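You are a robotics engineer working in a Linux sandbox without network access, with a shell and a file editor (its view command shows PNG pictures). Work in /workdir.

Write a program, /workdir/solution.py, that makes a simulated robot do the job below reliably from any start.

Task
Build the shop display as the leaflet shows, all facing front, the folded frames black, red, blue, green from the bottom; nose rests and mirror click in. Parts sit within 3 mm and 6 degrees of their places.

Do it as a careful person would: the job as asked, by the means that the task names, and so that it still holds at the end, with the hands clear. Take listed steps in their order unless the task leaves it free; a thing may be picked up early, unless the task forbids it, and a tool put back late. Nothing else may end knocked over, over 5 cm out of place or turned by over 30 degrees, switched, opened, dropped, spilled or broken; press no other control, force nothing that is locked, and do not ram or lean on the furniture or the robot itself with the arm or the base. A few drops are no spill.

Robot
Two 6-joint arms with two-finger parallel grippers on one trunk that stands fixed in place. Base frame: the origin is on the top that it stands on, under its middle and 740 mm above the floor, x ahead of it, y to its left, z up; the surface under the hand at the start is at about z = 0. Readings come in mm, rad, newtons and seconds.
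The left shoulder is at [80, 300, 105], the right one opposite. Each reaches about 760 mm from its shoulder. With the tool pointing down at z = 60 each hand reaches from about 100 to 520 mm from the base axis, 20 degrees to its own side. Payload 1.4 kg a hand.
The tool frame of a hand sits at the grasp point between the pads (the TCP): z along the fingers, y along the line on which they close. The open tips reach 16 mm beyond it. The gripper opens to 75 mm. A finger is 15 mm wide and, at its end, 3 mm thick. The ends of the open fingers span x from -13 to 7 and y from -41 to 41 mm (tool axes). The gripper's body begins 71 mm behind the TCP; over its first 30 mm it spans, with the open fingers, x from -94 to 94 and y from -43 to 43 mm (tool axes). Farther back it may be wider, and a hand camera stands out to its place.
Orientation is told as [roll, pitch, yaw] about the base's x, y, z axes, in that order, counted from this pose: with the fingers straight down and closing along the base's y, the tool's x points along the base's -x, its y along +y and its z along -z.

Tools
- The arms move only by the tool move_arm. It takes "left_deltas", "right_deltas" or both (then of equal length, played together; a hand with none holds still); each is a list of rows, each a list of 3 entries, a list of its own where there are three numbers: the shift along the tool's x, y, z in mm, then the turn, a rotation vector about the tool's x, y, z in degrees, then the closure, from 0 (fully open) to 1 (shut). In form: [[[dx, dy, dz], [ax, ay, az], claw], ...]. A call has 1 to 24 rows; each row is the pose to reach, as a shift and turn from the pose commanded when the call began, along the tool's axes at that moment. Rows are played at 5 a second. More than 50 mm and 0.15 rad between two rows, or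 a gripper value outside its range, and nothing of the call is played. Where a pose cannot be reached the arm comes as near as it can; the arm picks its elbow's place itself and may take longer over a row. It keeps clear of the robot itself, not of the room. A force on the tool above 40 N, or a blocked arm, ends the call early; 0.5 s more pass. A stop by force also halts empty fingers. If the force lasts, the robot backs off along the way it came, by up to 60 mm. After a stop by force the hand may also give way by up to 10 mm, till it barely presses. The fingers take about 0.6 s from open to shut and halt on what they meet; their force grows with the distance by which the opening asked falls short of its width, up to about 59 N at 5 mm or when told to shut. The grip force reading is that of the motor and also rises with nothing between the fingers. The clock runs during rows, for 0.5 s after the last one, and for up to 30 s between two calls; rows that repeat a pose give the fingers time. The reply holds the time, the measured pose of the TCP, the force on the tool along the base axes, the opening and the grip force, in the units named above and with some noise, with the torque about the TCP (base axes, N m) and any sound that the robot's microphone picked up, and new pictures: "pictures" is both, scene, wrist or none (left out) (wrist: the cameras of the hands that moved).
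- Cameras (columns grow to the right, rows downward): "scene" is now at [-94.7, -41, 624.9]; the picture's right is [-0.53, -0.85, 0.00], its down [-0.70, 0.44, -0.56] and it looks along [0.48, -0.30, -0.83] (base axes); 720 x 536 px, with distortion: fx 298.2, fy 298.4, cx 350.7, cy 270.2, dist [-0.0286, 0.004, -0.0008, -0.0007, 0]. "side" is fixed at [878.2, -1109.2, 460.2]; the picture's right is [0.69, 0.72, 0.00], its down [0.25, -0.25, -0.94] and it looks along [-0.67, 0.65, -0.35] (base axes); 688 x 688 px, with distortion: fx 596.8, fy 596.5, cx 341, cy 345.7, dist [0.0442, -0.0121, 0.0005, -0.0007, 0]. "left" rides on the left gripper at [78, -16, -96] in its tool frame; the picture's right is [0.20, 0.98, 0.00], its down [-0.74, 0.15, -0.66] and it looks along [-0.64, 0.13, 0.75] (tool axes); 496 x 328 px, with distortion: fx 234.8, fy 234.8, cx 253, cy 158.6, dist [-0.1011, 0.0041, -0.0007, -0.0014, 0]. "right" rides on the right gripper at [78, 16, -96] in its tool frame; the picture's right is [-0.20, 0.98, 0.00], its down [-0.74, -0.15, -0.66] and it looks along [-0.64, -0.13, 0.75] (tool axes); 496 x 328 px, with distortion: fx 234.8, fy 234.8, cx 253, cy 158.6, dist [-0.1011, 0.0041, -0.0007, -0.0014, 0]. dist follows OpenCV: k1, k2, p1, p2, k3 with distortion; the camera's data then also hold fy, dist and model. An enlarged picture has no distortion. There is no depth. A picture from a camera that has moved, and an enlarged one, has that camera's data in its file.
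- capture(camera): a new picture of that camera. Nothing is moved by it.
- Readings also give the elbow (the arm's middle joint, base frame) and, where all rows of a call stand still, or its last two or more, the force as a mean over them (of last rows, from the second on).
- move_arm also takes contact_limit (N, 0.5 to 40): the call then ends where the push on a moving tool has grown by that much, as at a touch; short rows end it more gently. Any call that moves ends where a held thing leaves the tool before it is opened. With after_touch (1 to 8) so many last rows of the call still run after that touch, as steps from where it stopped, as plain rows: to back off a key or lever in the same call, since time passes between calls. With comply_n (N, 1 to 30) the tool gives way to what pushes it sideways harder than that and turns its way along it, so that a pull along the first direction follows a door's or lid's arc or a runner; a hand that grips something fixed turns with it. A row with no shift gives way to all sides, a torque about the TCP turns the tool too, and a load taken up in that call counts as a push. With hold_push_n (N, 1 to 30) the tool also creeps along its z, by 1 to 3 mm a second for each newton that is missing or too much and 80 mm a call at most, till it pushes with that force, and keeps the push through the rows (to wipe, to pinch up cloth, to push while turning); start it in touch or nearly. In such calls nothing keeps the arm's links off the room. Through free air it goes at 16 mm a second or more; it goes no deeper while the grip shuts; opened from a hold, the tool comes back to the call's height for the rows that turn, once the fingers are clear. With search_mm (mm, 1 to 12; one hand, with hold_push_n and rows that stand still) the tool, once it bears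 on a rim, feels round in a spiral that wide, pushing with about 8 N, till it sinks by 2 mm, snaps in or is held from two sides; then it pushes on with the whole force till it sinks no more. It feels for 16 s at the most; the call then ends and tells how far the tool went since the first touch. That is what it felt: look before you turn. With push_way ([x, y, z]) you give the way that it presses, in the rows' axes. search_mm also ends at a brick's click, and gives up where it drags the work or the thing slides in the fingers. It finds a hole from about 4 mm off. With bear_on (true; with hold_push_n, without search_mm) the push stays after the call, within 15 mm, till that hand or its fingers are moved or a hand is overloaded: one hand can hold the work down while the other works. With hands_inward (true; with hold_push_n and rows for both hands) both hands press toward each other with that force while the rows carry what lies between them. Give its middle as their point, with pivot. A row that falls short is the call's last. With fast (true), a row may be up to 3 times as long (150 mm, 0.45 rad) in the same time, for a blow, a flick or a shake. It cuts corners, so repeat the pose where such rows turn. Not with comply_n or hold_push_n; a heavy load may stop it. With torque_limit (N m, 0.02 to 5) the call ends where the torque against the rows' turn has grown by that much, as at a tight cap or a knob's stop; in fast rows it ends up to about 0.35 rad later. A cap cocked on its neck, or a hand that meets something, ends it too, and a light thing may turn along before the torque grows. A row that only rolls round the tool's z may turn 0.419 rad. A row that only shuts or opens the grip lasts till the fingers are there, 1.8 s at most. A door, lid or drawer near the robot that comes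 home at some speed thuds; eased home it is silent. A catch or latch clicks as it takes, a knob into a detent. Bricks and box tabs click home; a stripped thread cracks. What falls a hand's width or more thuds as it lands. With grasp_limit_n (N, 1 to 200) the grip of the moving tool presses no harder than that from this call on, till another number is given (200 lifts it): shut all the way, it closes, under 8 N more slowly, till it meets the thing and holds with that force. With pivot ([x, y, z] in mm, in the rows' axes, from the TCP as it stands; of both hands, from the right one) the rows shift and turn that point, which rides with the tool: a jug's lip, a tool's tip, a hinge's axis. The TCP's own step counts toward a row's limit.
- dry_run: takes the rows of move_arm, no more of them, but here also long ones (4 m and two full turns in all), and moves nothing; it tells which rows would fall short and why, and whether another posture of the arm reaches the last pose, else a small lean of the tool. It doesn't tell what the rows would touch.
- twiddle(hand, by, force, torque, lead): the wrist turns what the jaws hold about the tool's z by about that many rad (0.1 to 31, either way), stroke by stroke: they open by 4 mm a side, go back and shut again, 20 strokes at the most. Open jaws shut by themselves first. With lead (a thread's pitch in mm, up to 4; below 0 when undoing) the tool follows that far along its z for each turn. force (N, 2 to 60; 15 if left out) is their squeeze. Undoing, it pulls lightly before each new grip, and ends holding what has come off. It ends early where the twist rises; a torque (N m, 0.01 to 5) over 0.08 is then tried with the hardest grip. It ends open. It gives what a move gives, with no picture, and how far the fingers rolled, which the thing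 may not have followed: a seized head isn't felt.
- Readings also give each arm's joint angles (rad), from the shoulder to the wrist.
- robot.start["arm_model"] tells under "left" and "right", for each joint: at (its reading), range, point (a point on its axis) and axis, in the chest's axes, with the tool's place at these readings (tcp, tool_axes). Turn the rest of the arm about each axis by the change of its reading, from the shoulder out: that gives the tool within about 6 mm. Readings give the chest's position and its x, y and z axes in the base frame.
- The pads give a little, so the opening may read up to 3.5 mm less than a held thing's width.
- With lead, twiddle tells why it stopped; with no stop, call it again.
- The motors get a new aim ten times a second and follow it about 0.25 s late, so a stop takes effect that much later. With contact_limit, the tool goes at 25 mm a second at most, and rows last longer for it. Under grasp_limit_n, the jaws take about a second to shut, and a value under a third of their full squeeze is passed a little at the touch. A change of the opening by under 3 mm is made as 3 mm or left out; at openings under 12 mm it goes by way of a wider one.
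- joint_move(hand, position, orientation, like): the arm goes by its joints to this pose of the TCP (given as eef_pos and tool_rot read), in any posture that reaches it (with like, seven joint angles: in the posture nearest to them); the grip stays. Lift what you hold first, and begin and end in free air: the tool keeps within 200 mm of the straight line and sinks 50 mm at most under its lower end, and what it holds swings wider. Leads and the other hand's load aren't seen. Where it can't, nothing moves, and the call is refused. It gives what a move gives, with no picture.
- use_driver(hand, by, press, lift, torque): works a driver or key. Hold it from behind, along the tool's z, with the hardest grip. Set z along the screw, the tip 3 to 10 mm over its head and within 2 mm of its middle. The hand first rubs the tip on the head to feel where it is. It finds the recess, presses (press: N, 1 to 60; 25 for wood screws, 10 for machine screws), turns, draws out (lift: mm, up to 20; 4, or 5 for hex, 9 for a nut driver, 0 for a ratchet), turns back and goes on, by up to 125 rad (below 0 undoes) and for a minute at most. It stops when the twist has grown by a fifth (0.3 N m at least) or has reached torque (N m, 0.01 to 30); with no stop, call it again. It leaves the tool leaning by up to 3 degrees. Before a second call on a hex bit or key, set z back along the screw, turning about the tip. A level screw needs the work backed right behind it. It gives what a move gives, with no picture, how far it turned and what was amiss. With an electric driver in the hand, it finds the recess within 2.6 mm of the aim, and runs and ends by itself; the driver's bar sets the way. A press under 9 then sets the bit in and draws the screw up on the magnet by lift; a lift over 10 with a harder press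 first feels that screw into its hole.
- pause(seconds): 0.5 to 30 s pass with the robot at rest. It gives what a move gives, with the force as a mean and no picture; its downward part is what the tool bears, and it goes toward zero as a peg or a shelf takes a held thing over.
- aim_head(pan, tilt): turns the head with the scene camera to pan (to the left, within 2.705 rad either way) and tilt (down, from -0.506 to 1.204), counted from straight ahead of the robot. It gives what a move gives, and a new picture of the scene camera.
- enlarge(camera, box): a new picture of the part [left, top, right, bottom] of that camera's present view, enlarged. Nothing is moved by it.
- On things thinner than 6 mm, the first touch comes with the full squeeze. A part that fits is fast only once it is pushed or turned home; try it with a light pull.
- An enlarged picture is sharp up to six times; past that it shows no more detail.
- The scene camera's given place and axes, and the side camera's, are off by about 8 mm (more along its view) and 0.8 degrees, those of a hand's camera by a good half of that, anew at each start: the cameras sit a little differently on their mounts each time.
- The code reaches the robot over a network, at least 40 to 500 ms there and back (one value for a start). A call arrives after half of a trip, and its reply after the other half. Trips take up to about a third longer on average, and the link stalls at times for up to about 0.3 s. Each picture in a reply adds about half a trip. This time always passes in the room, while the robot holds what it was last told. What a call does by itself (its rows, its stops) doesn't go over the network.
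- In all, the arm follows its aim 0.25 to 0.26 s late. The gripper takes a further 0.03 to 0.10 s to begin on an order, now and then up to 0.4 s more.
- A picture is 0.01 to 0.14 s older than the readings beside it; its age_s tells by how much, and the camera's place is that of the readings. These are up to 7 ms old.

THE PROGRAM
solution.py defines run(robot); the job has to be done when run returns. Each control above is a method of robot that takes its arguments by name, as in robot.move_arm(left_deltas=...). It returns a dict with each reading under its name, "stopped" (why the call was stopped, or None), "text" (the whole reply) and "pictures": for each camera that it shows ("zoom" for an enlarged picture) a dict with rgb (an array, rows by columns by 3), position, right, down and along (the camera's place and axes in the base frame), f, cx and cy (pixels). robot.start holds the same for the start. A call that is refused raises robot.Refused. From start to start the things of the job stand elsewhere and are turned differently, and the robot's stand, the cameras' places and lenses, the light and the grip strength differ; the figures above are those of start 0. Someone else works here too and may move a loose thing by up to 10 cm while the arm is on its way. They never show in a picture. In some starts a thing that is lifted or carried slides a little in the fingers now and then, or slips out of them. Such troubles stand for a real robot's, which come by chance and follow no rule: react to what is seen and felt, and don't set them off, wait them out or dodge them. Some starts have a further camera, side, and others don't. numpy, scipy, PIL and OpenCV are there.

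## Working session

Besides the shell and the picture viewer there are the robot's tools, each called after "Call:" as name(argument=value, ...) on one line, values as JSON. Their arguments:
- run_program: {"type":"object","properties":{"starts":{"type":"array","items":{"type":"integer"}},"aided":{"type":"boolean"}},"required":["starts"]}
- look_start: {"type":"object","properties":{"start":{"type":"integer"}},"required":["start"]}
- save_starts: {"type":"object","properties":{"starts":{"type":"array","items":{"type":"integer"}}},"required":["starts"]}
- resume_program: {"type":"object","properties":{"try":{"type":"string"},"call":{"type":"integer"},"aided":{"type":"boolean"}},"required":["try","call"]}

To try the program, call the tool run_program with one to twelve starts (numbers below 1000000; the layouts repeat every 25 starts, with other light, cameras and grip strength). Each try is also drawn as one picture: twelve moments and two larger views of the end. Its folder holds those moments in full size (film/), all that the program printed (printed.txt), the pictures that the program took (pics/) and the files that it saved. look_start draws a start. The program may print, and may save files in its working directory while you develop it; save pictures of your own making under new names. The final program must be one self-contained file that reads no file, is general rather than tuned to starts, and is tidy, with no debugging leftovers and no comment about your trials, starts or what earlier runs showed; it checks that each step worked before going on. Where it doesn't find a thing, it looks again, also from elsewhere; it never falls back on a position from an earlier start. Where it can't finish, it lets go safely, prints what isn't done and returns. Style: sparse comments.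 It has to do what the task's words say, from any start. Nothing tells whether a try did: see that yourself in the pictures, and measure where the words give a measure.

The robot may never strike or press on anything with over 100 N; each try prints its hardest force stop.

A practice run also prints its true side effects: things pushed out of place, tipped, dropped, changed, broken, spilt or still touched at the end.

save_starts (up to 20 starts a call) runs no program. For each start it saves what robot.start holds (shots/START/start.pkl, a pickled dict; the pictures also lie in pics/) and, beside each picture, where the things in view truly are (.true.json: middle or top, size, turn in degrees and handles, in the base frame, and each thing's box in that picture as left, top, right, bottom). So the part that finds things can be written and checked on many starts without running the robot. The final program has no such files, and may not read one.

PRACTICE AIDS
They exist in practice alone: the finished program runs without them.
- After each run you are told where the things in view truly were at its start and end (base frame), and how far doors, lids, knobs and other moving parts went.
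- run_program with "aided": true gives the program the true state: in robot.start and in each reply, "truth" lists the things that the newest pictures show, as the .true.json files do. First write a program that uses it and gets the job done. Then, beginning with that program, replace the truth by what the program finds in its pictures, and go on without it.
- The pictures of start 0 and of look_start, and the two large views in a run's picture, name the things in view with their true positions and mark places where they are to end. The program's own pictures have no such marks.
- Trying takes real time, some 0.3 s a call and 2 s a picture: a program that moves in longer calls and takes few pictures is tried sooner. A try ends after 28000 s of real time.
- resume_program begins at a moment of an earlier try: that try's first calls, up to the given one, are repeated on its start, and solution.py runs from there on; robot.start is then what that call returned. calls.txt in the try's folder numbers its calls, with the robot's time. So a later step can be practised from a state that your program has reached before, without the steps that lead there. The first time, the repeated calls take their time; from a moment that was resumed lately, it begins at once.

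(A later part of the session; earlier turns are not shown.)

```bash
cd /workdir; cat src/e_rig.py src/c_parts.py
```

```text
# ---------------------------------------------------------------- seeing the bench

BENCH_AREA = np.array([[70, -830], [490, 230]])
POLE = Shape([rod([0, 0, 0], [0, 0, 60], 48, UNKNOWN, 8), rod([0, 0, 60], [-130, 0, 520], 25, UNKNOWN, 8)])
BEHIND = Shape([prism([(90, 0), (-70, 270), (-250, 0)], 1, -1000, -430, UNKNOWN)])


def pixel_grid(low, high, step):
    return np.stack(np.meshgrid(np.arange(low[0], high[0], step), np.arange(low[1], high[1], step)), -1)


def balanced(view):
    """The picture, scaled so that the bench has its usual colour."""
    rgb = view.smooth[::3, ::3].reshape(-1, 3)
    green = rgb[(rgb[:, 1] > 1.3 * rgb[:, 0]) & (rgb[:, 1] > rgb[:, 2])]
    return view.smooth * (BENCH.top / np.median(green, axis=0) if len(green) else 1)


def frame_colour(view, frame, bodies):
    """Name of the colour that the view shows on the frame."""
    uv = view.project(apply(frame.world(), frame.shape.corners))[0]
    low, high = np.clip([uv.min(0), uv.max(0) + 1], 0, view.size).astype(int)
    grid = pixel_grid(low, high, max(int((high - low).max()) // 160, 1))
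    own = trace(bodies, view.camera.world()[:3, 3], view.rays(grid.reshape(-1, 2)))[1] == bodies.index(frame)
    core = cv2.erode(own.reshape(grid.shape[:2]).astype(np.uint8), np.ones((3, 3))) > 0
    if core.sum() < 20:
        return None
    r, g, b = np.log(balanced(view)[grid[core][:, 1], grid[core][:, 0]] + 4).T
    red, blue = np.median(r - g), np.median(b - g)
    return 'red' if red > 0.25 else 'blue' if blue > 0.15 else 'black' if red + blue > -1.05 else 'green'


class Finder:
    """Proposes places on the bench for groups of bodies, by how their colours match some views."""

    CELL = 90
    SHIFTS = pixel_grid((-45, -45), (45, 45), 4.5).reshape(-1, 2)

    def __init__(self, views, known):
        self.views, self.maps, self.tones, self.bare = views, {}, {}, {}
        known = [Node(body.name, body.shape.hull, body.world()) for body in known]
        for view in views:
            self.tones[view] = tone(balanced(view)).astype(np.float32)
            grid = pixel_grid((0, 0), view.size, 4)
            bare = trace(known, view.camera.world()[:3, 3], view.rays(grid.reshape(-1, 2)))[1].reshape(grid.shape[:2]) < 0
            bare = cv2.erode(cv2.resize(bare.astype(np.float32), tuple((view.size - 2).tolist())), np.ones((3, 3)))
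            self.bare[view] = np.pad(bare, 1)

    def likeness(self, view, colour):
        key = view, *np.round(tone(colour) * 5)
        if key not in self.maps:
            d = self.tones[view] - tone(colour).astype(np.float32)
            level = d.mean(-1)
            self.maps[key] = np.exp(-((d - level[..., None]) ** 2).sum(-1) / 0.04 - level ** 2 / 0.3) * self.bare[view]
        return self.maps[key]

    def strokes(self, view):
        """Where the view shows thin dark things."""
        if view not in self.maps:
            green = self.tones[view][..., 1]
            size = int(8 * view.f[0] / view.camera.world()[2, 3]) | 1
            depth = cv2.morphologyEx(green, cv2.MORPH_BLACKHAT, cv2.getStructuringElement(cv2.MORPH_ELLIPSE, (size, size)))
            self.maps[view] = cv2.GaussianBlur(np.clip(depth / 0.2 - 0.3, 0, 1.6), (0, 0), size / 10) * self.bare[view]
        return self.maps[view]

    def scores(self, view, points, colours, thin):
        """For every shift of the points, how much more they fall on their colours than on the bench."""
        uv = view.project(points + np.eye(3, k=-1)[:, None])[0].astype(np.float32)
        uv = uv[0] + np.tensordot(self.SHIFTS.astype(np.float32), uv[1:] - uv[0], 1)
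        if thin:
            return view.read(uv, self.strokes(view)).mean(1)
        total, keys = -view.read(uv, self.likeness(view, BENCH.top)).sum(1), np.round(tone(colours) * 5) @ [1, 100, 10000]
        for key, i in zip(*np.unique(keys, return_index=True)):
            total += view.read(uv[:, keys == key], self.likeness(view, colours[i])).sum(1)
        return total / len(points)

    def exposure(self, view, points):
        """How well the view shows these points."""
        clear = view.read(view.project(points[None])[0], self.bare[view])[0] * view.inside(points)
        return clear.mean() + 0.2 * view.inside(points, 25).mean()

    def best(self, bodies, centre, yaw):
        """Best score and pose of the bodies' common root within one cell, at one turn."""
        root = bodies[0].line()[-1]
        root.T = pose(centre, rz(yaw))
        corners = np.vstack([apply(body.world(), body.shape.corners) for body in bodies])
        view = max(self.views, key=lambda view: self.exposure(view, corners))
        uv, z = view.project(corners)
        if z.min() < 30 or not view.inside(corners).any():
            return 0, root.T, view
        pitch, eye = np.ptp(uv, axis=0).prod() ** 0.5 / 36, view.camera.world()[:3, 3]
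        grid = pixel_grid(uv.min(0) - 3 * pitch, uv.max(0) + 3 * pitch, pitch)
        rays = view.rays(grid.reshape(-1, 2))
        depth, which, colour = trace(bodies, eye, rays)[:3]
        own = (which >= 0).reshape(grid.shape[:2]).astype(np.uint8)
        on, off = (k[np.linspace(0, len(k) - 1, 80).astype(int)] for k in map(np.flatnonzero, (own, cv2.dilate(own, np.ones((5, 5))) > own)))
        points, thin = eye + rays * depth[:, None], bodies[0].name in FRAME_COLOURS
        scores = self.scores(view, points[on], colour[on], thin)
        scores -= self.scores(view, points[off], np.tile(np.median(colour[on], 0), (80, 1)), thin)
        return scores.max(), pose(centre + np.r_[self.SHIFTS[scores.argmax()], 0], rz(yaw)), view

    def guesses(self, bodies, turn):
        """Distinct (score, pose, view), best first, with the root turned by up to so many degrees either way."""
        size = max(body.shape.radius for body in bodies)
        cells = pixel_grid(*(BENCH_AREA + self.CELL / 2), self.CELL).reshape(-1, 2) @ np.eye(2, 3)
        rough, fine = (np.outer(np.arange(0, turn, step), [1, -1]).ravel()[1:] for step in (22, min(400 / size, 6)))
        cells = sorted(cells, key=lambda c: -max(self.best(bodies, c, yaw)[0] for yaw in rough))[:8]
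        guesses = []
        for guess in sorted((self.best(bodies, c, yaw) for c in cells for yaw in fine), key=lambda g: -g[0]):
            if all(np.linalg.norm(gap(guess[1], g[1]) * [1, 1, 1, 0, 0, 40]) > 22 for g in guesses):
                guesses.append(guess)
        return guesses


class Rig:
    """The robot, and what it believes about the things on the bench."""

    def __init__(self, robot):
        self.robot, self.belief, self.things, self.heard = robot, Belief(), [], ''
        self.right, self.left = self.arms = Arm(self, 'right'), Arm(self, 'left')
        pictures = robot.start['pictures']
        self.head = Node('scene', T=camera_pose(pictures['scene']))
        self.belief.reset(self.head, spread([8, 8, 14], 0.9))
        self.wide = {camera: View(pictures[camera.name], camera) for camera in (self.head, self.right.camera, self.left.camera)}
        for arm in self.arms:
            self.learn([self.wide[arm.camera]], arm.fingers)

    def call(self, name, **arguments):
        reply = getattr(self.robot, name)(**arguments)
        self.heard += str(reply.get('heard', ''))
        if 'right_eef_pos' in reply:
            for arm in self.arms:
                arm.read(reply)
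        return reply

    def bodies(self):
        return self.things + self.right.bodies() + self.left.bodies()

    def obstacles(self, arm, but=()):
        bodies = [b for b in self.bodies() if b not in but and b not in arm.links and arm.hand not in b.line()]
        return [body.placed() for body in bodies] + [(POLE, np.eye(4)), (BEHIND, np.eye(4))]

    def picture(self, camera, points=None, most=6.0):
        """A view from the camera, enlarged as far as the points allow."""
        wide = self.wide[camera]
        if points is not None:
            uv, z = wide.project(np.array(points))
            uv = np.clip(uv[z > 15], 0, wide.size)
            if len(uv):
                half = wide.size / 2 * np.clip((np.ptp(uv, axis=0) / wide.size).max() + 0.04, 1 / most, 1)
                centre = np.clip((uv.min(0) + uv.max(0)) / 2, half, wide.size - half)
                box = np.r_[centre - half, centre + half].astype(int).tolist()
                return View(self.call('enlarge', camera=camera.name, box=box)['pictures']['zoom'], camera)
        return View(self.call('capture', camera=camera.name)['pictures'][camera.name], camera)

    def survey(self):
        """Overlapping views of the whole bench from the head."""
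        (x0, y0), (x1, y1) = BENCH_AREA
        bands = np.linspace(y0, y1 - 520, 3)
        return [self.picture(self.head, [(x, y + dy, 0) for x in (x0, x1) for dy in (0, 520)]) for y in bands]

    def match(self, views, shown, focus=None):
        """Fit of the shown bodies to the views; it moves them till it is accepted or undone."""
        bodies = self.bodies()
        fit = self.belief.fit(views, bodies + [body for body in shown if body not in bodies], shown)
        fit.search(shown)
        if focus in shown and fit.refine([body for body in shown if body is not focus], 8):
            fit.search([focus])
        fit.refine(shown, 8)
        fit.refine(shown, 4)
        return fit

    def look(self, arm, focus):
        """Learns from the hand's and the head's view of a thing and its surroundings; returns the fit."""
        points = apply(focus.world(), focus.shape.hull.corners)
        middle, size = points.mean(0), np.ptp(points, axis=0).max()
        self.call('pause', seconds=0.5)
        views = [self.picture(self.head, np.vstack([points, middle + 55 * np.vstack([np.eye(3), -np.eye(3)])]))]
        if arm:
            views.append(self.picture(arm.camera))
            if size < 150:
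                views.append(self.picture(arm.camera, points, 2.5))
        return self.learn(views, [thing for thing in self.things if np.linalg.norm(thing.world()[:3, 3] - middle) < 330], focus)

    def learn(self, views, shown, focus=None):
        """Accepts the fit of those bodies that the views bear out."""
        fit = first = self.match(views, shown, focus)
        doubtful = [body for body in shown if fit.laid(body) > 10 and fit.firmness(body) < 0.35]
        if doubtful:
            fit.undo()
            fit = self.match(views, [body for body in shown if body not in doubtful], focus)
            fit.support.update({body: first.support[body] for body in doubtful})
        if fit.share() > 0.5:
            self.belief.accept(fit)
        else:
            fit.undo()
            fit.support = {}
        self.latest = fit
        return fit

    def plausible(self, fit, upset):
        """Whether the bodies of a trial fit are borne out, are mostly in sight, and have room where they stand."""
        bodies, view = fit.shown, fit.views[0]
        thin = bodies[0].name in FRAME_COLOURS
        in_sight = sum(len(marks.edge) for marks in fit.marks) / max(sum(len(Marks(view, body, bodies, 7).edge) for body in bodies), 40)
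        lifted = [(body.shape, raised(body.world(), 15 if upset else 3)) for body in bodies]
        clear = all(distance(lifted, [thing.placed()], 1) > (-6 if thing.name in FRAME_COLOURS else 0) for thing in self.things)
        clear &= all(np.linalg.norm(gap(thing.world(), bodies[0].world())[:2]) > 25 for thing in self.things if thing.name == bodies[0].name)
        borne_out = fit.share() > (0.52 if thin else 0.6 if upset else 0.7) and in_sight > (0.6 if thin or upset else 0.3)
        borne_out &= not thin or fit.share() * fit.laid(bodies[0]) > 40
        return borne_out and clear and (not thin or frame_colour(view, bodies[0], fit.bodies) == bodies[0].name)

    def find(self, bodies, views, upset):
        """Searches the views for bodies that ride on one root; tells whether it has put them where they are.

        Things that may be upset are sought at any turn, and also propped up on others.
        """
        root, trials, thin = bodies[0].line()[-1], [], bodies[0].name in FRAME_COLOURS
        stance = spread([8, 8, 9], [5, 5, 4]) if upset else spread([5, 5, 0.2], [0.15, 0.15, 4])
        for score, T, view in Finder(views, self.bodies()).guesses(bodies, 180 if upset else 35)[:6 if thin or upset else 3]:
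            if score < (0.06 if thin else 0.15) or any(trial[0] > 1 for trial in trials):
                break
            root.T = T
            if thin or upset:
                view = self.picture(view.camera, np.vstack([apply(body.world(), body.shape.hull.corners * 1.2) for body in bodies]), 4)
            self.belief.reset(root, stance)
            fit = self.match([view], bodies)
            if self.plausible(fit, upset):
                trials.append((fit.share() + score / 2 + 0.2 * thin, T, view))
            fit.undo()
        if trials:
            _, root.T, view = max(trials, key=lambda trial: trial[0])
            rough = self.match([view], bodies)
            found = [node.T for node in rough.free]
            rough.undo()
            self.belief.loosen(root, spread([60, 60, 0], [0, 0, 20]))
            fit = self.belief.fit([view], rough.bodies, bodies)
            for node, T in zip(fit.free, found):
                node.T = T
            fit.refine(bodies, 4)
            self.belief.accept(fit)
        return bool(trials)


# ---------------------------------------------------------------- the parts (mm; x to the front, z up)

MIDDLE = -15.0
PANEL_Y = 83.0
RUN, RISE = 58.0, 30.0
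SLAB = 5.5
REST_HOLES = (-75, -10, 55, 120)
FRAME_COLOURS = ('black', 'red', 'blue', 'green')


def around(c, size):
    return c - size / 2, c + size / 2


def peg(x, length, width, z0, z1, paint, chamfer=1.5):
    """Upright peg from z0 to its chamfered end at z1."""
    span, neck = around(x, length) + around(0, width), z1 - math.copysign(chamfer, z1 - z0)
    return [block(*span, z0, neck, paint), block(*span, neck, z1, paint, 0, chamfer)]


def plinth_shape():
    holes = [around(x, 30.8) + around(MIDDLE + y, 8.8) for x in (-85, 75) for y in (-PANEL_Y, PANEL_Y)]
    holes += [around(132, 4.8) + around(MIDDLE, 90.8), around(-90, 8.6) + around(100, 8.6)]
    floor = block(-145, 145, -120, 120, -20, -12, Paint((40, 28, 22), WALNUT.side))
    return Shape(pierced(-145, 145, -120, 120, -12, 0, holes, WALNUT) + [floor], [block(-145, 145, -120, 120, -20, 0, WALNUT)])


def shelf_shape():
    holes = [around(2, 16.8) + around(y, 8.8) for y in (-PANEL_Y, PANEL_Y)] + [around(12, 6.6) + around(0, 8.6)]
    lips = [block(-22, -19, -96, 96, SLAB, 10.4, WHITE), block(19.2, 22, -96, 96, SLAB, 10.4, BRASS)]
    return Shape(pierced(-22, 22, -96, 96, 0, SLAB, holes, WHITE) + lips, [block(-22, 22, -96, 96, 0, SLAB, WHITE)] + lips)


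def panel_shape():
    solids = [block(-127, -105, -4, 4, 0, 139, BEECH)]
    for k in range(4):
        top = 16 + k * RISE
        solids += [block(69 - k * RUN, 127 - k * RUN, -4, 4, 0, top, BEECH)] + peg(107.1 - k * RUN, 16, 8, top, top + 10.2, BEECH, 1.4)
    for s in (-1, 1):
        outline = [(-116 + s * x, z) for x, z in ((11, 139), (2.4, 139), (2.4, 160), (3.5, 161), (11, 161))]
        solids.append(prism(outline, 1, -4, 4, BEECH))
    return Shape(solids + peg(-73.5, 30, 8, 0, -12, BEECH) + peg(86.5, 30, 8, 0, -12, BEECH))


def rest_shape():
    half = [(10.5, 0), (9.5, 9), (5.6, 14.9), (2, 18)]
    return Shape([prism(half + [(-y, z) for y, z in half[::-1]], 0, -5.5, 5.5, BRASS)] + peg(0, 6, 8, 0, -5, BRASS, 1))


MIRROR_DISC = pose([-9.35, 0, 159.2], ry(-15))


def mirror_shape():
    c, n = MIRROR_DISC[:3, 3], MIRROR_DISC[:3, 0]
    bright, shaded = Paint(BRASS.top, BRASS.top, creases=False), Paint((100, 68, 40), (100, 68, 40))
    stand = [rod([0, 0, 0.8], [0, 0, 4.5], 8.75, shaded, 16), rod([0, 0, 4.5], [0, 0, 4.9], 8.95, bright, 40), rod([0, 0, 0], [0, 0, 128], 3.8, BRASS)]
    disc = [rod(c - 3.65 * n, c + 3.65 * n, (21, 34.8), BRASS, 24, (0, 0, 1)), rod(c, c + 3.8 * n, (19, 32.8), UNKNOWN, 12, (0, 0, 1))]
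    return Shape(stand + disc + peg(0, 8, 8, 0, -10, shaded))


def board_shape(width, height):
    y = width / 2
    return Shape([block(-2, 2, -y, y, 0, height, WHITE), block(1, 2.05, 2 - y, y - 2, 2, height - 2, UNKNOWN)])


def holder_shape(length, width, holes):
    span = around(0, length) + around(0, width)
    floor = block(*span, 0, 3, Paint((70, 70, 66), WHITE.side))
    holes = [around(x, along) + around(0, across) for x, along, across in holes]
    return Shape(pierced(*span, 3, 13.3, holes, WHITE) + [floor], [block(*span, 0, 13.3, WHITE)])


def frame_shape(half_width, half_height, squareness, bridge, top, side):
    """Folded spectacles; the origin lies under the bridge."""
    paint = Paint(top, side, creases=False)
    t = (np.arange(16) + 0.5) * math.pi / 8
    y, z = (np.sign(v) * np.abs(v) ** (2 / squareness) for v in (np.cos(t), np.sin(t)))
    y, z = 34.6 + half_width * y, 1.95 + half_height * (1 + z)
    inner, outer = 35.6 - half_width, 32.6 + half_width
    solids = tube([(0, -inner, bridge - 2), (1, -3, bridge), (1, 3, bridge), (0, inner, bridge - 2)], (1.95, 2.3), paint)
    for s, fold in ((1, 8), (-1, 0)):
        hinge, along = np.array([-9.65, s * 66.1, 31.7]), rz(fold) @ [0, -s, 0] * [-1, 1, 1]
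        solids += tube(np.c_[-y ** 2 / 910, s * y, z], (1.95, 2.3), paint, closed=True)
        solids += tube([(-4, s * outer, 31.7), (-5, s * 66.5, 31.7), hinge], (2, 2.2), paint, (0, 0, 1))
        solids += tube([hinge + d * along - [0, 0, drop] for d, drop in ((0, 0), (82, 0), (98, 7.2), (121, 29.6))], (2.6, 1.7), paint)
    halves = [(3.3, 13), (-2, 69), (-12, 69), (-19, 13)], [(3.3, -13), (-23, -13), (-28.5, -55), (-12, -69), (-2, -69)]
    return Shape(solids, [prism(half, 2, 0, 2 * half_height + 4, paint) for half in halves] + [block(-23, 3.3, -13, 13, 19, 36, paint)])


SHAPES = {
    'plinth': plinth_shape(), 'shelf': shelf_shape(), 'panel': panel_shape(), 'rest': rest_shape(), 'mirror': mirror_shape(),
    'header': board_shape(200, 70), 'plate': board_shape(90, 36),
    'rack': Shape([block(*around(0, 239), *around(0, 88.6), 0, 15.3, WHITE)]),
    'strip': holder_shape(316, 44, [(-140, 8.6, 8.6)] + [(x, 6.6, 8.6) for x in REST_HOLES]),
    'header holder': holder_shape(28, 220, [(0, 4.8, 200.8)]), 'plate holder': holder_shape(28, 120, [(0, 4.8, 90.8)]),
    'black': frame_shape(25.7, 19.1, 3.9, 30.4, (55, 48, 45), (25, 22, 20)),
    'red': frame_shape(26.1, 17.5, 2.75, 28, (185, 35, 28), (100, 20, 15)),
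    'blue': frame_shape(24.7, 21, 2.1, 33, (50, 62, 150), (20, 25, 85)),
    'green': frame_shape(25.7, 19.1, 3.9, 30.4, (45, 112, 55), (18, 55, 28)),
}

KITS = {
    'plinth': [('plinth', 0, 0, 20)],
    'rack': [('rack', 0, 0, 0), ('panel', -2, 28, 16), ('panel', -2, -28, 16)],
    'strip': [('strip', 0, 0, 0), ('mirror', -140, 0, 13.3)] + [('rest', x, 0, 13.3) for x in REST_HOLES],
    'header': [('header holder', 0, 0, 0), ('header', 0, 0, 3)],
    'plate': [('plate holder', 0, 0, 0), ('plate', 0, 0, 3)],
}


# ---------------------------------------------------------------- the robot's own body

def finger_shape(s):
    """In the tool's axes, with the pad at y = 0."""
    cuts = ((16, -5.2, 6, 0.15, 3), (0.5, -17.6, 7, 0, 4.95), (-14.6, -30.8, 8.3, 0.85, 6.7), (-50, -63, 9.2, 2.75, 20.8))
    rings = [[(back, s * a, z), (front, s * a, z), (front, s * b, z), (back, s * b, z)] for z, back, front, a, b in cuts]
    root = block(-100, 9.3, *sorted((s * 2, s * 25)), -66, -50, UNKNOWN)
    heel = prism([(-50, -32), (-100, -47), (-100, -50), (-50, -50)], 1, *sorted((s * 2, s * 12)), UNKNOWN)
    return Shape([Solid(a, b, FINGER) for a, b in zip(rings, rings[1:])] + [root, heel])


def hand_shape(s):
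    return Shape([block(-98, 11, -43, 43, -82, -64, UNKNOWN), block(-98, -70, -15, 15, -106, -82, UNKNOWN),
                  rod([-44, 0, -82], [-44, 0, -190], 30, UNKNOWN, 8), rod([-20, 0, -122], [80, s * 16, -118], 5, UNKNOWN, 4),
                  rod([80, s * 16.4, -100], [96, s * 19.6, -119], 13, UNKNOWN, 4, (0, 1, 0))])


def link_shapes(base):
    """Shapes that ride on the first four joints, as they lie with the arm at REFERENCE."""
    def limb(*rods):
        return Shape([rod(base + p, base + q, r, UNKNOWN, 8) for p, q, r in rods])
    return [limb(([0, 0, 0], [0, 0, 70], 40), ([20, -45, 105], [20, 45, 105], 42)),
            limb(([20, 0, 105], [20, 0, 369], 34), ([20, -42, 369], [20, 42, 369], 40)),
            limb(([20, 0, 369], [50, 0, 440], 40), ([30, 0, 429], [265, 0, 429], 33)),
            limb(([265, -42, 429], [265, 42, 429], 40), ([339, 0, 460], [339, 0, 535], 38), ([265, 0, 440], [339, 0, 490], 30))]
```

```bash
cd /workdir; sed -n 1,340p src/f_job.py
```

```text
# ---------------------------------------------------------------- how each part is held and fitted

PADS = np.array([[0, 0, 8.0]])
Grip = namedtuple('Grip', 'T thick gape')


def leaned(part, T, degrees):
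    """The part's pose with its front tipped up, and its lowest corner as high as before."""
    R = ry(-degrees)
    return T @ pose([-R[0, 2] * part.shape.middle[2], 0, part.shape.low[2] - (part.shape.hull.corners @ R[2]).min()], R)


def grips(pads, yaws, tilts, thick, gape, frame=np.eye(4)):
    """The plainest first: the tool's pose in the part's frame, the width between the pads, and the opening around it."""
    found = [(2 * k + 6 * i + abs(tilt - tilts[0]) / 3, pose(pad, rz(yaw) @ ry(tilt) @ DOWN) @ pose([0, 0, -8]))
             for k, pad in enumerate(pads) for i, yaw in enumerate(yaws) for tilt in tilts]
    return [Grip(frame @ T, thick, gape) for _, T in sorted(found, key=lambda grip: grip[0])]


class Way:
    """How a kind of part is handled.

    back: how far the fingers reach over it; pull: the lift that frees it from its holder;
    entry: how far above its seat it first can touch; leans: the angles at which it goes in;
    play: how closely it is lined up; proud: how high it may stand once it is in;
    squeeze: the force of the grip; snaps: whether it is to click in.
    """

    def __init__(self, grips, back, pull, entry, leans=(0,), play=0.55, proud=2.8, squeeze=200, snaps=False):
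        self.grips, self.back, self.pull, self.entry = grips, back, pull, entry
        self.leans, self.play, self.proud, self.squeeze, self.snaps = leans, play, proud, squeeze, snaps


WAYS = {
    'panel': Way(grips([(22, 0, 32), (-5, 0, 60)], [0], [0, 8, -8], 8, 26), 42, 26, 12),
    'shelf': Way(grips([(0, y, 10.5) for y in (0, -25, 25, -48, 48, -62)], [90, -90], [0, -10, 10, -20, 20, -28], 44, 55),
                 16, 16, 10.2, (0, 3, 6)),
    'rest': Way(grips([(0, 0, 16.5)], [90, -90], [0, -10, 10, -20], 11, 22) + grips([(-1, 0, 11)], [0], [-25, -35], 20, 31),
                18, 14, 5, play=0.35, snaps=True),
    'plate': Way(grips([(0, 0, 29), (0, 25, 29)], [-90, 90], [0, -10, 10, -20, -30], 4, 16), 22, 20, 12),
    'header': Way(grips([(0, 75, 55), (0, 86, 48)], [-90], [-65, -55, -75], 4, 20), 24, 26, 22),
    'mirror': Way(grips([(0, 8, 12), (0, 2, 22)], [-90], [-55, -50, -60], 7.4, 22, MIRROR_DISC), 25, 18, 12,
                  play=0.7, proud=6, snaps=True),
    'frame': Way(grips([(-6, y, 35) for y in (-48, 48, -58, 58)], [-90], [-15, -25, -5, -35, -45], 12.5, 23), 18, 12, 7, (0, 3, 6), squeeze=10),
}
HEADER_FROM_ABOVE = grips([(0, y, 60) for y in (-60, -45, -30, -15)], [90], [0, -10, -20], 4, 20)
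ASTRIDE = Grip(pose([0, 0, 18.6], ry(-12) @ DOWN) @ pose([-5, 0, -16]), 8, 22)
GLIDE = np.array([1, 1, 0, 0, 0, 170])
OFFSETS = pixel_grid((-3, -3), (3.1, 3.1), 0.25)
HANDOVER = pose([320, -55, 90], rz(15))
SEATS = {
    'panel': [pose([-11.5, MIDDLE + side * PANEL_Y, 0]) for side in (1, -1)],
    'shelf': [pose([93.6 - RUN * level, MIDDLE, 16 + RISE * level]) for level in range(4)],
    'rest': [pose([12, 0, SLAB])] * 4,
    'plate': [pose([132, MIDDLE, -12])],
    'header': [pose([-127.5, MIDDLE, 139])],
    'mirror': [pose([-90, 100, 0])],
    'frame': [pose()] * 4,
}
CARRIERS = {'rest': 'shelf', 'frame': 'rest'}
SPOTS = {'shelf': [(x, -55, yaw) for yaw in (0, 40) for x in (235, 205, 265)],
         'frame': [(x, y, 90) for x in (215, 245) for y in range(-130, 41, 17)]}
LOOKOUTS = [(300, -680), (380, -20), (210, -690), (380, -660), (300, -320), (220, -60)]
PARKED = {'right': np.array([-1.0, 0, 1.5, 1.4, 1.57, 0]), 'left': np.array([-0.4, 0, 1.5, 1.4, 1.57, 0])}


def kind_of(part):
    return 'frame' if part.name in FRAME_COLOURS else part.name


def way_of(part):
    return WAYS[kind_of(part)]


def kit(name):
    """New bodies for a thing, or for a holder with what it holds."""
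    root = Node(name, None if name in KITS else SHAPES[name])
    return [Node(part, SHAPES[part], pose(place), root) for part, *place in KITS.get(name, [])] or [root]


def in_grip(part, shift, turn):
    """Covariance of a held part that may have shifted and turned, in the tool's axes, about the pads."""
    R, p = part.T[:3, :3], part.T[:3, 3] - [0, 0, 8]
    A = np.kron(np.eye(2), R.T)
    A[:3, 3:] = R.T @ np.cross(np.eye(3), p).T
    return A @ spread(shift, turn) @ A.T


def feet(part):
    corners = part.shape.hull.corners
    return corners[corners[:, 2] < part.shape.low[2] + 2.1]


def misfit(part, goal):
    """How far the part's feet lie from where they would be at the goal: the most sideways, and the mean height."""
    d = apply(part.world(), feet(part)) - apply(goal, feet(part))
    return np.linalg.norm(d[:, :2], axis=1).max(), d[:, 2].mean()


def astray(part, goal):
    """How far the part's middle lies from where it would be at the goal, and by how many degrees it is turned."""
    d = step_of(goal @ pose(part.shape.middle), part.world() @ pose(part.shape.middle))
    return np.linalg.norm(d[:3]), math.degrees(np.linalg.norm(d[3:]))


# ---------------------------------------------------------------- the job

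class Job:
    def __init__(self, robot):
        self.rig = Rig(robot)
        self.belief, self.things = self.rig.belief, self.rig.things
        self.right, self.left = self.rig.arms
        self.fitted, self.clicked, self.tries = {}, set(), Counter()
        self.unseen, self.missing = [], []
        self.origins, self.targets, self.spare, self.rated = {}, {}, {}, {}

    @property
    def mishaps(self):
        return Trouble, self.rig.robot.Refused, ValueError, LookupError, cv2.error

    def say(self, *words):
        pass

    @property
    def plinth(self):
        return self.loose('plinth')[0]

    def loose(self, name):
        return [thing for thing in self.things if thing.name == name and thing not in self.fitted.values()]

    def seat(self, kind, level):
        return Node('seat', None, SEATS[kind][level], self.fitted[CARRIERS[kind], level] if kind in CARRIERS else self.plinth)

    def other(self, arm):
        return self.left if arm is self.right else self.right

    def park(self, arm):
        if np.abs(arm.q - PARKED[arm.side]).max() > 0.1:
            arm.travel(PARKED[arm.side])

    # ------------------------------------------------------------ finding things

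    def hover(self, place):
        """Brings the right hand's camera over a place; tells whether there was room for that."""
        arm = self.right
        away = unit((place - arm.chain.point[0]) * [1, 1, 0])
        R = rz(math.degrees(math.atan2(away[1], away[0]))) @ ry(-10) @ DOWN
        tall_things_known = all(len(bodies) < 3 for bodies, _ in self.missing)
        self.park(self.left)
        for height in (150, 200, 250) if tall_things_known else (250,):
            q = arm.hand.joints(pose(place - 0.36 * height * away + UP * height, R))[0]
            with contextlib.suppress(Trouble):
                if arm.room(q, self.rig.obstacles(arm)) > 15:
                    arm.travel(q)
                    return True
        return False

    def vantages(self, first):
        """Views of the bench: as the arms stand, then with the right arm here and there."""
        yield self.rig.survey()
        for place in np.array([*first, *LOOKOUTS]) @ np.eye(2, 3):
            if self.hover(place):
                self.rig.call('pause', seconds=0.5)
                yield [self.rig.picture(self.right.camera, place + 130 * np.vstack([np.eye(2, 3), -np.eye(2, 3)]))] + self.rig.survey()

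    def explore(self):
        """Finds what is missing, anywhere on the bench."""
        upset = []
        for k, views in enumerate(self.vantages([place for _, place in self.missing if place])):
            for bodies, place in list(self.missing):
                stray = place and not bodies[0].parent
                as_laid_out = not stray and self.rig.find(bodies, views, False)
                if as_laid_out or (stray or k > 2) and self.rig.find(bodies, views, True):
                    self.say('note', 'found', k, bodies[0].name, bodies[0].world()[:3, 3], heading(bodies[0].world())) if k or place else 0
                    self.missing.remove((bodies, place))
                    self.things += bodies
                    upset += [] if as_laid_out else bodies[:1]
                    for body in bodies[1:]:
                        self.belief.reset(body, spread([0.4, 0.4, 0.3], 0.4))
            if not self.missing:
                break
        for body in upset:
            self.hover(body.world()[:3, 3])
            self.confirm(self.right, body)
        if self.missing:
            raise Trouble('could not find: ' + ', '.join(bodies[0].name for bodies, _ in self.missing))

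    def seek(self, part):
        """Looks from elsewhere at a part that was not seen in its place; if it is not there, it counts as missing, maybe with its holder."""
        group = [thing for thing in self.things if thing.line()[-1] is part.line()[-1]]
        if part.parent:
            self.hover(part.world()[:3, 3])
            if self.confirm(self.right, part):
                return
            if self.rig.look(self.right, group[0]).share(*group) > 0.4:
                group = [part]
                part.attach(None)
        self.things[:] = [thing for thing in self.things if thing not in group]
        self.missing.append((group, tuple(part.world()[:2, 3])))

    def glance(self, arm, target, yaw=0, tilt=0):
        """Looks down on things well known, which tells the arm's errors."""
        q = arm.hand.joints(pose(np.r_[target[:2], 150], rz(yaw) @ ry(tilt) @ DOWN))[0]
        if arm.room(q, self.rig.obstacles(arm)) < ROOM:
            self.park(self.other(arm))
        arm.travel(q)
        arm.settle(arm.q)
        self.rig.learn([self.rig.picture(arm.camera)], self.things)

    def confirm(self, arm, part):
        """Checks that the part is where it is thought to be, or near there."""
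        held, node = isinstance(part.parent, Hand), part if part in self.belief.spans else part.parent
        for wide in (False, True):
            if held:
                self.belief.loosen(part, in_grip(part, [6, 0.5, 6], [1.5, 8, 1.5]) if wide else in_grip(part, [0.4, 0.1, 0.4], [0.2, 0.5, 0.2]))
            elif wide:
                self.belief.loosen(node, spread([8, 8, 5], [4, 4, 6]) if node.parent else spread([8, 8, 0.5], [1, 1, 6]))
            if self.rig.look(arm, part).firmness(part) > 0.45:
                return True
        self.belief.reset(node, in_grip(part, [1.5, 0.3, 1.5], [0.5, 2, 0.5]) if held else spread(1, 1))
        return False

    # ------------------------------------------------------------ choosing grips

    def rate(self, arm, part, grip, T, lift, floor=0):
        """Room, up to 7, that a grip leaves with the part at T: lifted, set down, and let go. It stops at the floor."""
        obstacles = self.rig.obstacles(arm, [part] + self.right.bodies() + self.left.bodies())
        merit, q = 7, None
        for at, back, width in ((raised(T, lift), 0, grip.thick), (T, 0, grip.gape), (T, way_of(part).back, grip.gape)):
            q, miss = arm.hand.joints(backed(at @ grip.T, back), q)
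            merit = min(merit, 0.5 * arm.slack(q), 20 * (q[2] - 0.5), 7.5 - miss if back else 120 * arm.chain.margin(q) + 0.5 - 10 * miss)
            if merit > floor:
                outline = arm.outline(q, width)
                merit = min(merit, distance(outline[:4], obstacles + [(part.shape, at)], 8), 4 * distance(outline[4:], obstacles, 8) + 2)
            if merit <= floor:
                break
        return merit

    def rate_seat(self, arm, part, grip, T):
        """The like room at a seat, and the lean of the part that gives it."""
        way, key = way_of(part), (arm, len(self.things), grip.T.tobytes(), T.tobytes())
        if key not in self.rated:
            best = 0, 0
            for lean in way.leans:
                if best[0] < 7 - lean / 3:
                    best = max(best, (self.rate(arm, part, grip, leaned(part, T, lean), way.entry + 2.5, best[0]) - lean / 3, lean))
            if way.snaps and best[0]:
                best = min(best[0], 2 + arm.strength(arm.hand.joints(T @ grip.T)[0], T[:3, 3]) / 8), 0
            self.rated[key] = best
        return self.rated[key]

    def choose(self, arm, part, start, end, options=None):
        """The room and the grip with which the part is best taken at one pose and set at another."""
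        way, best = way_of(part), (0.5, None)
        for grip in options or way.grips:
            floor = best[0] + 0.3
            merit = self.rate_seat(arm, part, grip, end)[0] if floor < 7 else 0
            if merit > floor:
                merit = min(merit, self.rate(arm, part, grip, start, way.pull, floor))
            if merit > floor:
                best = merit, grip
        return best

    def spots(self, part):
        """Free places where the part may be set down for a while."""
        def free(spot):
            holder = next((thing for thing in self.things if spot.parent and thing.parent is spot.parent), None)
            others = [(thing.shape, raised(thing.world(), 20)) for thing in self.things if thing not in (part, holder)]
            return distance([(part.shape, raised(spot.world(), 20))], others, 14) > 13

        spots = [Node('spot', None, pose([x, y, 0], rz(yaw))) for x, y, yaw in SPOTS.get(kind_of(part), [])]
        return list(filter(free, spots + [spot for taken, spot in self.origins.items() if taken.name == part.name]))

    def detour(self, part, rating, floor):
        """The room, hand, grip and spot for moving the part to where the rating is better than the floor."""
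        best = floor, None, None, None
        for spot in self.spots(part):
            there = rating(spot.world()) if best[0] < 5 else 0
            for arm in self.rig.arms:
                if there > best[0] + 0.3:
                    merit, grip = self.choose(arm, part, part.world(), spot.world())
                    best = max(best, (min(merit, there), arm, grip, spot), key=lambda plan: plan[0])
        return best

    # ------------------------------------------------------------ handling

    def approach(self, arm, part, grip, distance):
        """Lines the hand up at a distance from the part, and slides it on."""
        arm.travel(arm.reached([backed(part.world() @ grip.T, distance + more) for more in (22, 12, 5)]))
        arm.settle(arm.q)
        for back, tolerance in ((distance, 2), (0, 1)):
            if not self.confirm(arm, part):
                self.unseen += [] if isinstance(part.parent, Hand) else [part]
                raise Trouble(f'the {part.name} is not where it was seen')
            goal = backed(part.world() @ grip.T, back)
            arm.slide(backed(goal, 1.5))
            arm.trim(goal, goal[:3, 2], PADS, tolerance)

    def grasp(self, arm, part, grip):
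        """Closes the hand on the part."""
        if not grip:
            raise Trouble(f'no grip reaches the {part.name}')
        way = way_of(part)
        if arm.opening > grip.gape + 4:
            arm.grip(grip.gape)
        arm.width = grip.gape
        self.approach(arm, part, grip, way.back)
        self.say('grasp', part.name, step_of(part.world() @ grip.T, arm.hand.T))
        arm.grip(0, way.squeeze)
        self.say('closed', arm.opening)
        if not max(grip.thick - 4.5, 0.4 * grip.thick) < arm.opening < grip.thick + 4:
            arm.grip(grip.gape)
            arm.slide(backed(arm.hand.T, way.back))
            raise Trouble(f'the fingers missed the {part.name}')
        off = step_of(part.world() @ grip.T, arm.hand.T) * [1, 0, 1, 0, 1, 0]
        if not isinstance(part.parent, Hand):
            self.origins[part] = Node('spot', None, part.T, part.parent)
        part.parent, part.T, arm.load, arm.hold = arm.hand, inv(moved(grip.T, off)), part, grip
        self.belief.reset(part, in_grip(part, [0.8, 0.4, 0.8], [1, 1.2, 1]))

    def pick(self, arm, part, grip):
        self.park(self.other(arm))
        self.grasp(arm, part, grip)
        arm.slide(raised(arm.hand.T, way_of(part).pull), 2.5)
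        if not self.confirm(arm, part) and not arm.holds():
            raise Trouble(f'the {part.name} did not come along')
        self.say('held', step_of(inv(grip.T), part.T))

    def release(self, arm):
        """Lets go of the load and draws the fingers back."""
        back, arm.load = way_of(arm.load).back, None
        arm.grip(arm.hold.thick)
        arm.grip(arm.hold.gape)
        arm.slide(backed(arm.hand.T, back))

    def leave(self, arm, seat):
        """Leaves the load in its seat and sees where it has come to rest."""
        part = arm.load
```

```bash
cd /workdir; sed -n 340,700p src/f_job.py
```

```text
        part = arm.load
        part.parent, part.T = seat.parent, seat.T.copy()
        self.belief.reset(part, spread(1.5, 1.5))
        self.release(arm)
        if part not in self.clicked and not self.confirm(arm, part):
            self.unseen.append(part)
            raise Trouble(f'the {part.name} is not where it was put')
        self.say('seated', part.name, step_of(seat.T, part.T), 1.0, self.rig.heard)

    def insert(self, arm, seat):
        """Lines the load up over its seat and lowers it in; where it lands on the rim, the next try goes beside that."""
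        part, way = arm.load, way_of(arm.load)
        self.targets[part] = seat
        lean = self.rate_seat(arm, part, arm.hold._replace(T=inv(part.T)), seat.world())[1]
        rim, lowest = (0, -1.5) if not seat.parent else (0, 0.5) if kind_of(part) == 'frame' else (way.entry, -1.5)
        odds = np.exp(-(OFFSETS ** 2).sum(-1) / 2)

        def goal(height):
            return raised(leaned(part, seat.world(), lean), height)

        def look():
            before = inv(seat.world()) @ part.world()
            if seat.parent:
                self.belief.loosen(seat.line()[-1], spread([0.2, 0.2, 0], [0, 0, 0.08]))
            if not self.confirm(arm, part):
                self.say('lost sight')
            if not arm.holds():
                raise Trouble(f'the {part.name} has slipped out of the fingers')
            group = [thing for thing in self.things if thing.line()[-1] is seat.line()[-1]]
            if group and self.rig.latest.share(*group) < 0.4:
                self.unseen.append(group[0])
                raise Trouble(f'the {group[0].name} is not where it was seen')
            return misfit(part, seat.world() @ before)[0]

        def poised(offset):
            """The tool's pose from which a dip brings the part to its seat, and the angle of a dip by one millimetre."""
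            q = arm.hand.joints(pose(np.r_[offset, 0]) @ goal(max(rim - 1, 0)) @ inv(part.T), arm.q)[0]
            heights = [apply(arm.hand.links(q - np.eye(6)[1] * angle)[1] @ part.T, feet(part))[:, 2] for angle in (0, 0.01)]
            angle = 0.01 / (heights[1] - heights[0]).mean()
            return arm.hand.links(q - np.eye(6)[1] * angle * 4.5)[1], angle

        arm.travel(arm.reached([goal(way.entry + more) @ inv(part.T) for more in (12, 8, 5)]))
        arm.settle(arm.q, 1.7)
        look()
        arm.slide(raised(poised(np.zeros(2))[0], 1))
        for attempt in range(9):
            offset = OFFSETS[np.unravel_index(cv2.blur(odds, (5, 5)).argmax(), odds.shape)] * (rim > 0)
            for tolerance in (1, 0.7, 0.7) if seat.parent else ():
                arm.trim(poised(offset)[0], -UP, apply(part.T, feet(part)), tolerance, dipping=True)
                if look() < 0.7:
                    break
            T, angle = poised(offset)
            arm.trim(T, -UP, apply(part.T, feet(part)), way.play if seat.parent else 1.5, dipping=True)
            self.say('hover', lean, offset, step_of(T, arm.hand.T), self.belief.doubt(part, seat))
            arm.dip(angle * misfit(part, goal(max(rim - 3, lowest)))[1])
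            landed = (apply(part.world(), feet(part)) - apply(goal(0), feet(part))).mean(0)
            self.say('dipped', landed - UP * rim, arm.force)
            if not rim and landed[2] < way.proud and (not seat.parent or misfit(part, goal(0))[0] < 1 + 0.25 * attempt):
                return
            if rim and landed[2] < rim - 1.2:
                if part.name == 'header':
                    rim = 0  # it can slide along its slots, so it is lined up anew just above their floor
                    arm.slide(raised(poised(np.zeros(2))[0], 1), 1.5)
                    continue
                arm.slide(goal(-1) @ inv(part.T), 1.5)
                self.say('lowered', step_of(goal(0), part.world()), arm.force)
                if misfit(part, goal(0))[1] < way.proud:
                    return
            odds[np.abs(OFFSETS - landed[:2]).max(-1) < 0.65] *= 0.3
            if misfit(part, goal(rim))[1] < -3:
                arm.slide(raised(arm.hand.T, -misfit(part, goal(rim))[1]))
            arm.dip(-angle * 4)
        raise Trouble(f'the {part.name} does not go in')

    def press(self, arm, part, most):
        """Pushes the part down, each time harder, till it is heard to snap in."""
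        point = part.world()[:3, 3]
        most = min(most, arm.strength(arm.q, point))
        for force in *range(14, most, 6), most, most:
            if 'snap' not in self.rig.heard:
                arm.push(force, point)
                self.say('press', force, arm.hand.T[:3, 3], arm.force, self.rig.heard)
        if 'snap' in self.rig.heard:
            self.clicked.add(part)

    def tamp(self, arm, part):
        """Presses a rest home with the fingertips astride its top, in a posture that can push harder than a grip."""
        self.say('note', 'tamp')
        arm.grip(ASTRIDE.thick)
        self.approach(arm, part, ASTRIDE, 8)
        self.press(arm, part, 56)
        arm.grip(ASTRIDE.gape)
        arm.slide(backed(arm.hand.T, 18))

    def make_room(self, arm, seat):
        """Tugs the plinth along, by the panel just set into it, if the top shelf would come too near the shoulder."""
        base, force = self.plinth.parent, 15
        home, yaw = base.T[:3, 3].copy(), heading(base.T)
        if home[0] - home[1] + 4 * yaw > 630 and home[1] - 4 * yaw < -320:
            return
        shift = np.array([max(302 - home[0], 0), min(-343 - home[1], 0), 0])
        goal, hold = pose(home + shift * min(1, 37 / max(np.linalg.norm(shift), 1)), rz(2)), inv(base.T) @ arm.hand.T
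        arm.load.parent, arm.load.T = seat.parent, seat.T.copy()
        self.belief.reset(arm.load, spread(0.5, 0.5))
        for _ in range(30):
            rest, before = gap(base.T, goal) * GLIDE, arm.hand.T
            if np.linalg.norm(rest) < 9 or force > 40:
                break
            pull = force * unit(rest) * GLIDE
            arm.tug(base.T @ hold, pull[:3], pull[5] + np.cross(base.T[:3, 3] - before[:3, 3], pull[:3])[2])
            base.T = nudge(base.T, gap(before, arm.hand.T) * [1, 1, 0, 0, 0, 0])
            self.belief.loosen(base, spread([3, 3, 0], [0, 0, 1.5]))
            self.rig.look(arm, self.plinth)
            gone = np.linalg.norm(rest - gap(base.T, goal) * GLIDE)
            self.say('haul', force, 'gone', gone, base.T[:3, 3], heading(base.T), step_of(arm.load.world() @ arm.hold.T, arm.hand.T), self.rig.heard)
            force += np.clip(0.35 * (7 - gone), -5, 2.5)

    def set_down(self, arm, spot=None):
        """Puts the load on a spot; without one, on the free spot that is reached best."""
        part, grip = arm.load, arm.hold._replace(T=inv(arm.load.T))
        spot = spot or max(self.spots(part), key=lambda spot: self.rate_seat(arm, part, grip, spot.world())[0], default=None)
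        if not spot:
            raise Trouble(f'there is no place to put the {part.name}')
        self.insert(arm, spot)
        self.leave(arm, spot)

    def shift(self, part, rating, floor):
        """Moves the part to a spot with a better rating, if there is one."""
        merit, arm, grip, spot = self.detour(part, rating, floor)
        if arm:
            self.say('relay', merit, spot.world()[:3, 3], heading(spot.world()))
            self.pick(arm, part, grip)
            self.set_down(arm, spot)

    def fetch(self, arm, parts, seat):
        """Picks the first of the parts for which there is room; if need be, one is moved to a better place first."""
        def rating(part, T):
            return self.choose(arm, part, T, seat.world())[0]

        merits = []
        while len(merits) < len(parts) and max(merits, default=0) < 5:
            merits.append(rating(parts[len(merits)], parts[len(merits)].world()))
        part = parts[int(np.argmax(merits))]
        self.say('plan', part.name, max(merits), part.world()[:3, 3])
        if max(merits) < 4 and part.name in ('shelf', 'rest'):
            self.shift(part, lambda T: rating(part, T), max(merits) + 1)
        self.pick(arm, part, self.choose(arm, part, part.world(), seat.world())[1])

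    def hand_over(self, part, seat):
        """The right hand takes the header from its holder and gives it to the left one, which alone reaches its seat."""
        if not self.right.load:
            self.pick(self.right, part, self.choose(self.right, part, part.world(), HANDOVER, HEADER_FROM_ABOVE)[1])
        self.park(self.left)
        self.right.travel(self.right.hand.joints(HANDOVER @ inv(part.T))[0])
        self.right.settle(self.right.q)
        self.grasp(self.left, part, self.choose(self.left, part, part.world(), seat.world())[1])
        self.release(self.right)

    def queue(self, kind, level):
        """The loose parts for a seat, the farthest first, but for the one that is best kept for the top seat."""
        parts = sorted(self.loose(FRAME_COLOURS[level] if kind == 'frame' else kind), key=lambda part: -part.world()[0, 3])
        if kind not in ('shelf', 'rest'):
            return parts
        if kind not in self.spare:
            top = self.seat(kind, 3).world()
            self.spare[kind] = max(parts[::-1], key=lambda part: self.choose(self.right, part, part.world(), top)[0])
        others = [part for part in parts if part is not self.spare[kind]]
        return others if others and (kind == 'shelf' or level) else sorted(parts, key=lambda part: part not in others)

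    def sits(self, part, seat):
        """Whether the part is home; after every placing that was not, a little more is let pass."""
        shift, turn = astray(part, seat.world())
        if way_of(part).snaps:
            return part in self.clicked
        return shift < 1.5 + 0.4 * self.tries[part] and turn < 3 + self.tries[part]

    # ------------------------------------------------------------ the leaflet's steps

    def expect(self, *names):
        self.missing += [(kit(name), None) for name in names]

    def calibrate(self):
        shelves = np.mean([shelf.world()[:3, 3] for shelf in self.loose('shelf')], 0)
        self.glance(self.left, self.loose('strip')[0].world()[:3, 3] + [30, 40, 0], -40)
        self.glance(self.left, shelves + [0, 60, 0], -95, -25)
        self.park(self.left)
        self.glance(self.right, shelves)
        self.glance(self.right, apply(self.plinth.world(), [-20, 0, 0]), 40)

    def install(self, kind, level):
        """Fits a part to a seat. One that is there already but does not sit well is taken out and fitted anew."""
        arm, seat = self.left if kind in ('header', 'mirror') else self.right, self.seat(kind, level)
        there = [part for part in self.things if kind_of(part) == kind and part.parent is seat.parent and astray(part, seat.world())[0] < 25]
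        if not (there and self.sits(there[0], seat)):
            if kind == 'header' and not there and not arm.load:
                self.hand_over(self.loose(kind)[0], seat)
            if not arm.load:
                self.fetch(arm, there or self.queue(kind, level), seat)
            self.park(self.other(arm))
            there, self.rig.heard = [arm.load], ''
            self.insert(arm, seat)
            if WAYS[kind].snaps:
                self.press(arm, arm.load, 44)
            if (kind, level) == ('panel', 1):
                with contextlib.suppress(Trouble):
                    self.make_room(arm, seat)
            self.tries[arm.load] += 1
            self.leave(arm, seat)
            for _ in range(3):
                if kind == 'rest' and there[0] not in self.clicked:
                    self.tamp(arm, there[0])
        if not self.sits(there[0], seat):
            raise Trouble(f'the {there[0].name} does not sit well')
        self.fitted[kind, level] = there[0]
        self.belief.reset(there[0], spread(0.3, 0.3))

    def stage(self, level):
        """Brings a frame that the header would put out of reach to the free bench on the other side."""
        part, seat = self.loose(FRAME_COLOURS[level])[0], self.seat('frame', level).world()

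        def rating(T):
            self.things += [Node(name, SHAPES[name], SEATS[name][0], self.plinth) for name in ('header', 'mirror')]
            merit = self.choose(self.right, part, T, seat)[0]
            del self.things[-2:]
            return merit

        merit = rating(part.world())
        self.say('later', part.name, merit)
        if merit < 6:
            self.shift(part, rating, merit + 0.7)

    def inspect(self, kind, level):
        part, seat = self.fitted[kind, level], self.seat(kind, level)
        self.belief.loosen(part, spread([0.7, 2.5, 0.7], 0.7))
        seen = self.confirm(self.right, part)
        shift, turn = astray(part, seat.world())
        self.say('inspected', part.name, seen, shift, turn)
        if not (seen and (shift < 2.1 and turn < 5 or self.sits(part, seat))):
            del self.fitted[kind, level]
            self.unseen += [] if seen else [part]
            raise Trouble(f'the {part.name} has shifted')

    def review(self):
        """Looks again at the parts that later work can shift, after fitting anew those that it has shifted."""
        places = [('header', 0)] + [('frame', level) for level in range(4)]
        for place in places:
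            if place not in self.fitted:
                self.install(*place)
        self.hover(apply(self.plinth.world(), [20, MIDDLE, 110]))
        for place in places:
            self.inspect(*place)

    def steps(self):
        def all_of(kind):
            return [('install', kind, level) for level in range(len(SEATS[kind]))]

        return [('expect', 'strip', 'plinth', 'rack', 'header', 'plate', *['shelf'] * 4), ('calibrate',),
                *all_of('panel'), *all_of('shelf'), *all_of('rest'), ('expect', *FRAME_COLOURS),
                *all_of('plate'), *[('stage', level) for level in range(4)],
                *all_of('header'), *all_of('mirror'), *all_of('frame'), ('review',)]

    # ------------------------------------------------------------ when things go wrong

    def withdraw(self, arm):
        """Gets the hand clear of what it was at. A load that is gone is first sought in the seat or holder under the hand."""
        part = arm.load
        if part and (part.parent is not arm.hand or not arm.holds()):
            if part.parent is arm.hand:
                places = [self.origins[part], self.targets.get(part, self.origins[part])]
                under = min(places, key=lambda place: astray(part, place.world())[0])
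                if astray(part, under.world())[0] < 90:
                    part.parent, part.T = under.parent, under.T.copy()
                else:
                    part.parent, part.T = None, pose(part.world()[:3, 3] * [1, 1, 0])
                self.belief.reset(part, spread(1.5, 1.5))
                self.unseen.append(part)
            self.release(arm)
        if arm.room(arm.q, self.rig.obstacles(arm)) < 8:
            with contextlib.suppress(Trouble):
                arm.slide(raised(arm.hand.T, 20) if arm.load else backed(arm.hand.T, 20))

    def recover(self):
        self.rated.clear()
        self.rig.call('pause', seconds=1)
        for arm in self.right, self.left:
            self.withdraw(arm)
        for arm in self.rig.arms:
            if arm.load and kind_of(arm.load) in ('shelf', 'rest', 'frame'):
                self.set_down(arm)
        while self.unseen:
            self.seek(self.unseen[0])
            del self.unseen[0]

    def attempt(self, name, *arguments):
        """Does a step, anew after every trouble; tells whether it came off."""
        failures = 0
        while failures < 7:
            try:
                if failures:
                    self.recover()
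                if self.missing:
                    self.explore()
                getattr(self, name)(*arguments)
                return True
            except self.mishaps as trouble:
                self.say('trouble', trouble)
                print(f'trouble: {trouble}')
                failures += 4 if self.missing else 1
        return False

    def lay_down(self, arm):
        """Lowers the load onto whatever is under it, and lets go."""
        for _ in range(10):
            room = distance([arm.load.placed()], self.rig.obstacles(arm), 40)
            if room > 1:
                with contextlib.suppress(Trouble):
                    arm.slide(raised(arm.hand.T, -room))
        arm.load.attach(None)
        self.release(arm)

    def finish(self):
        """Puts down what is still held, takes the hands away and tells what is not done."""
        for arm in self.left, self.right:
            for action in self.withdraw, self.set_down, self.lay_down, self.park:
                with contextlib.suppress(*self.mishaps):
                    if arm.load or action in (self.withdraw, self.park):
                        action(arm)
        undone = [f'{kind} {level + 1}' for kind in SEATS for level in range(len(SEATS[kind])) if (kind, level) not in self.fitted]
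        print('not done: ' + ', '.join(undone) if undone else 'the display is built')
```

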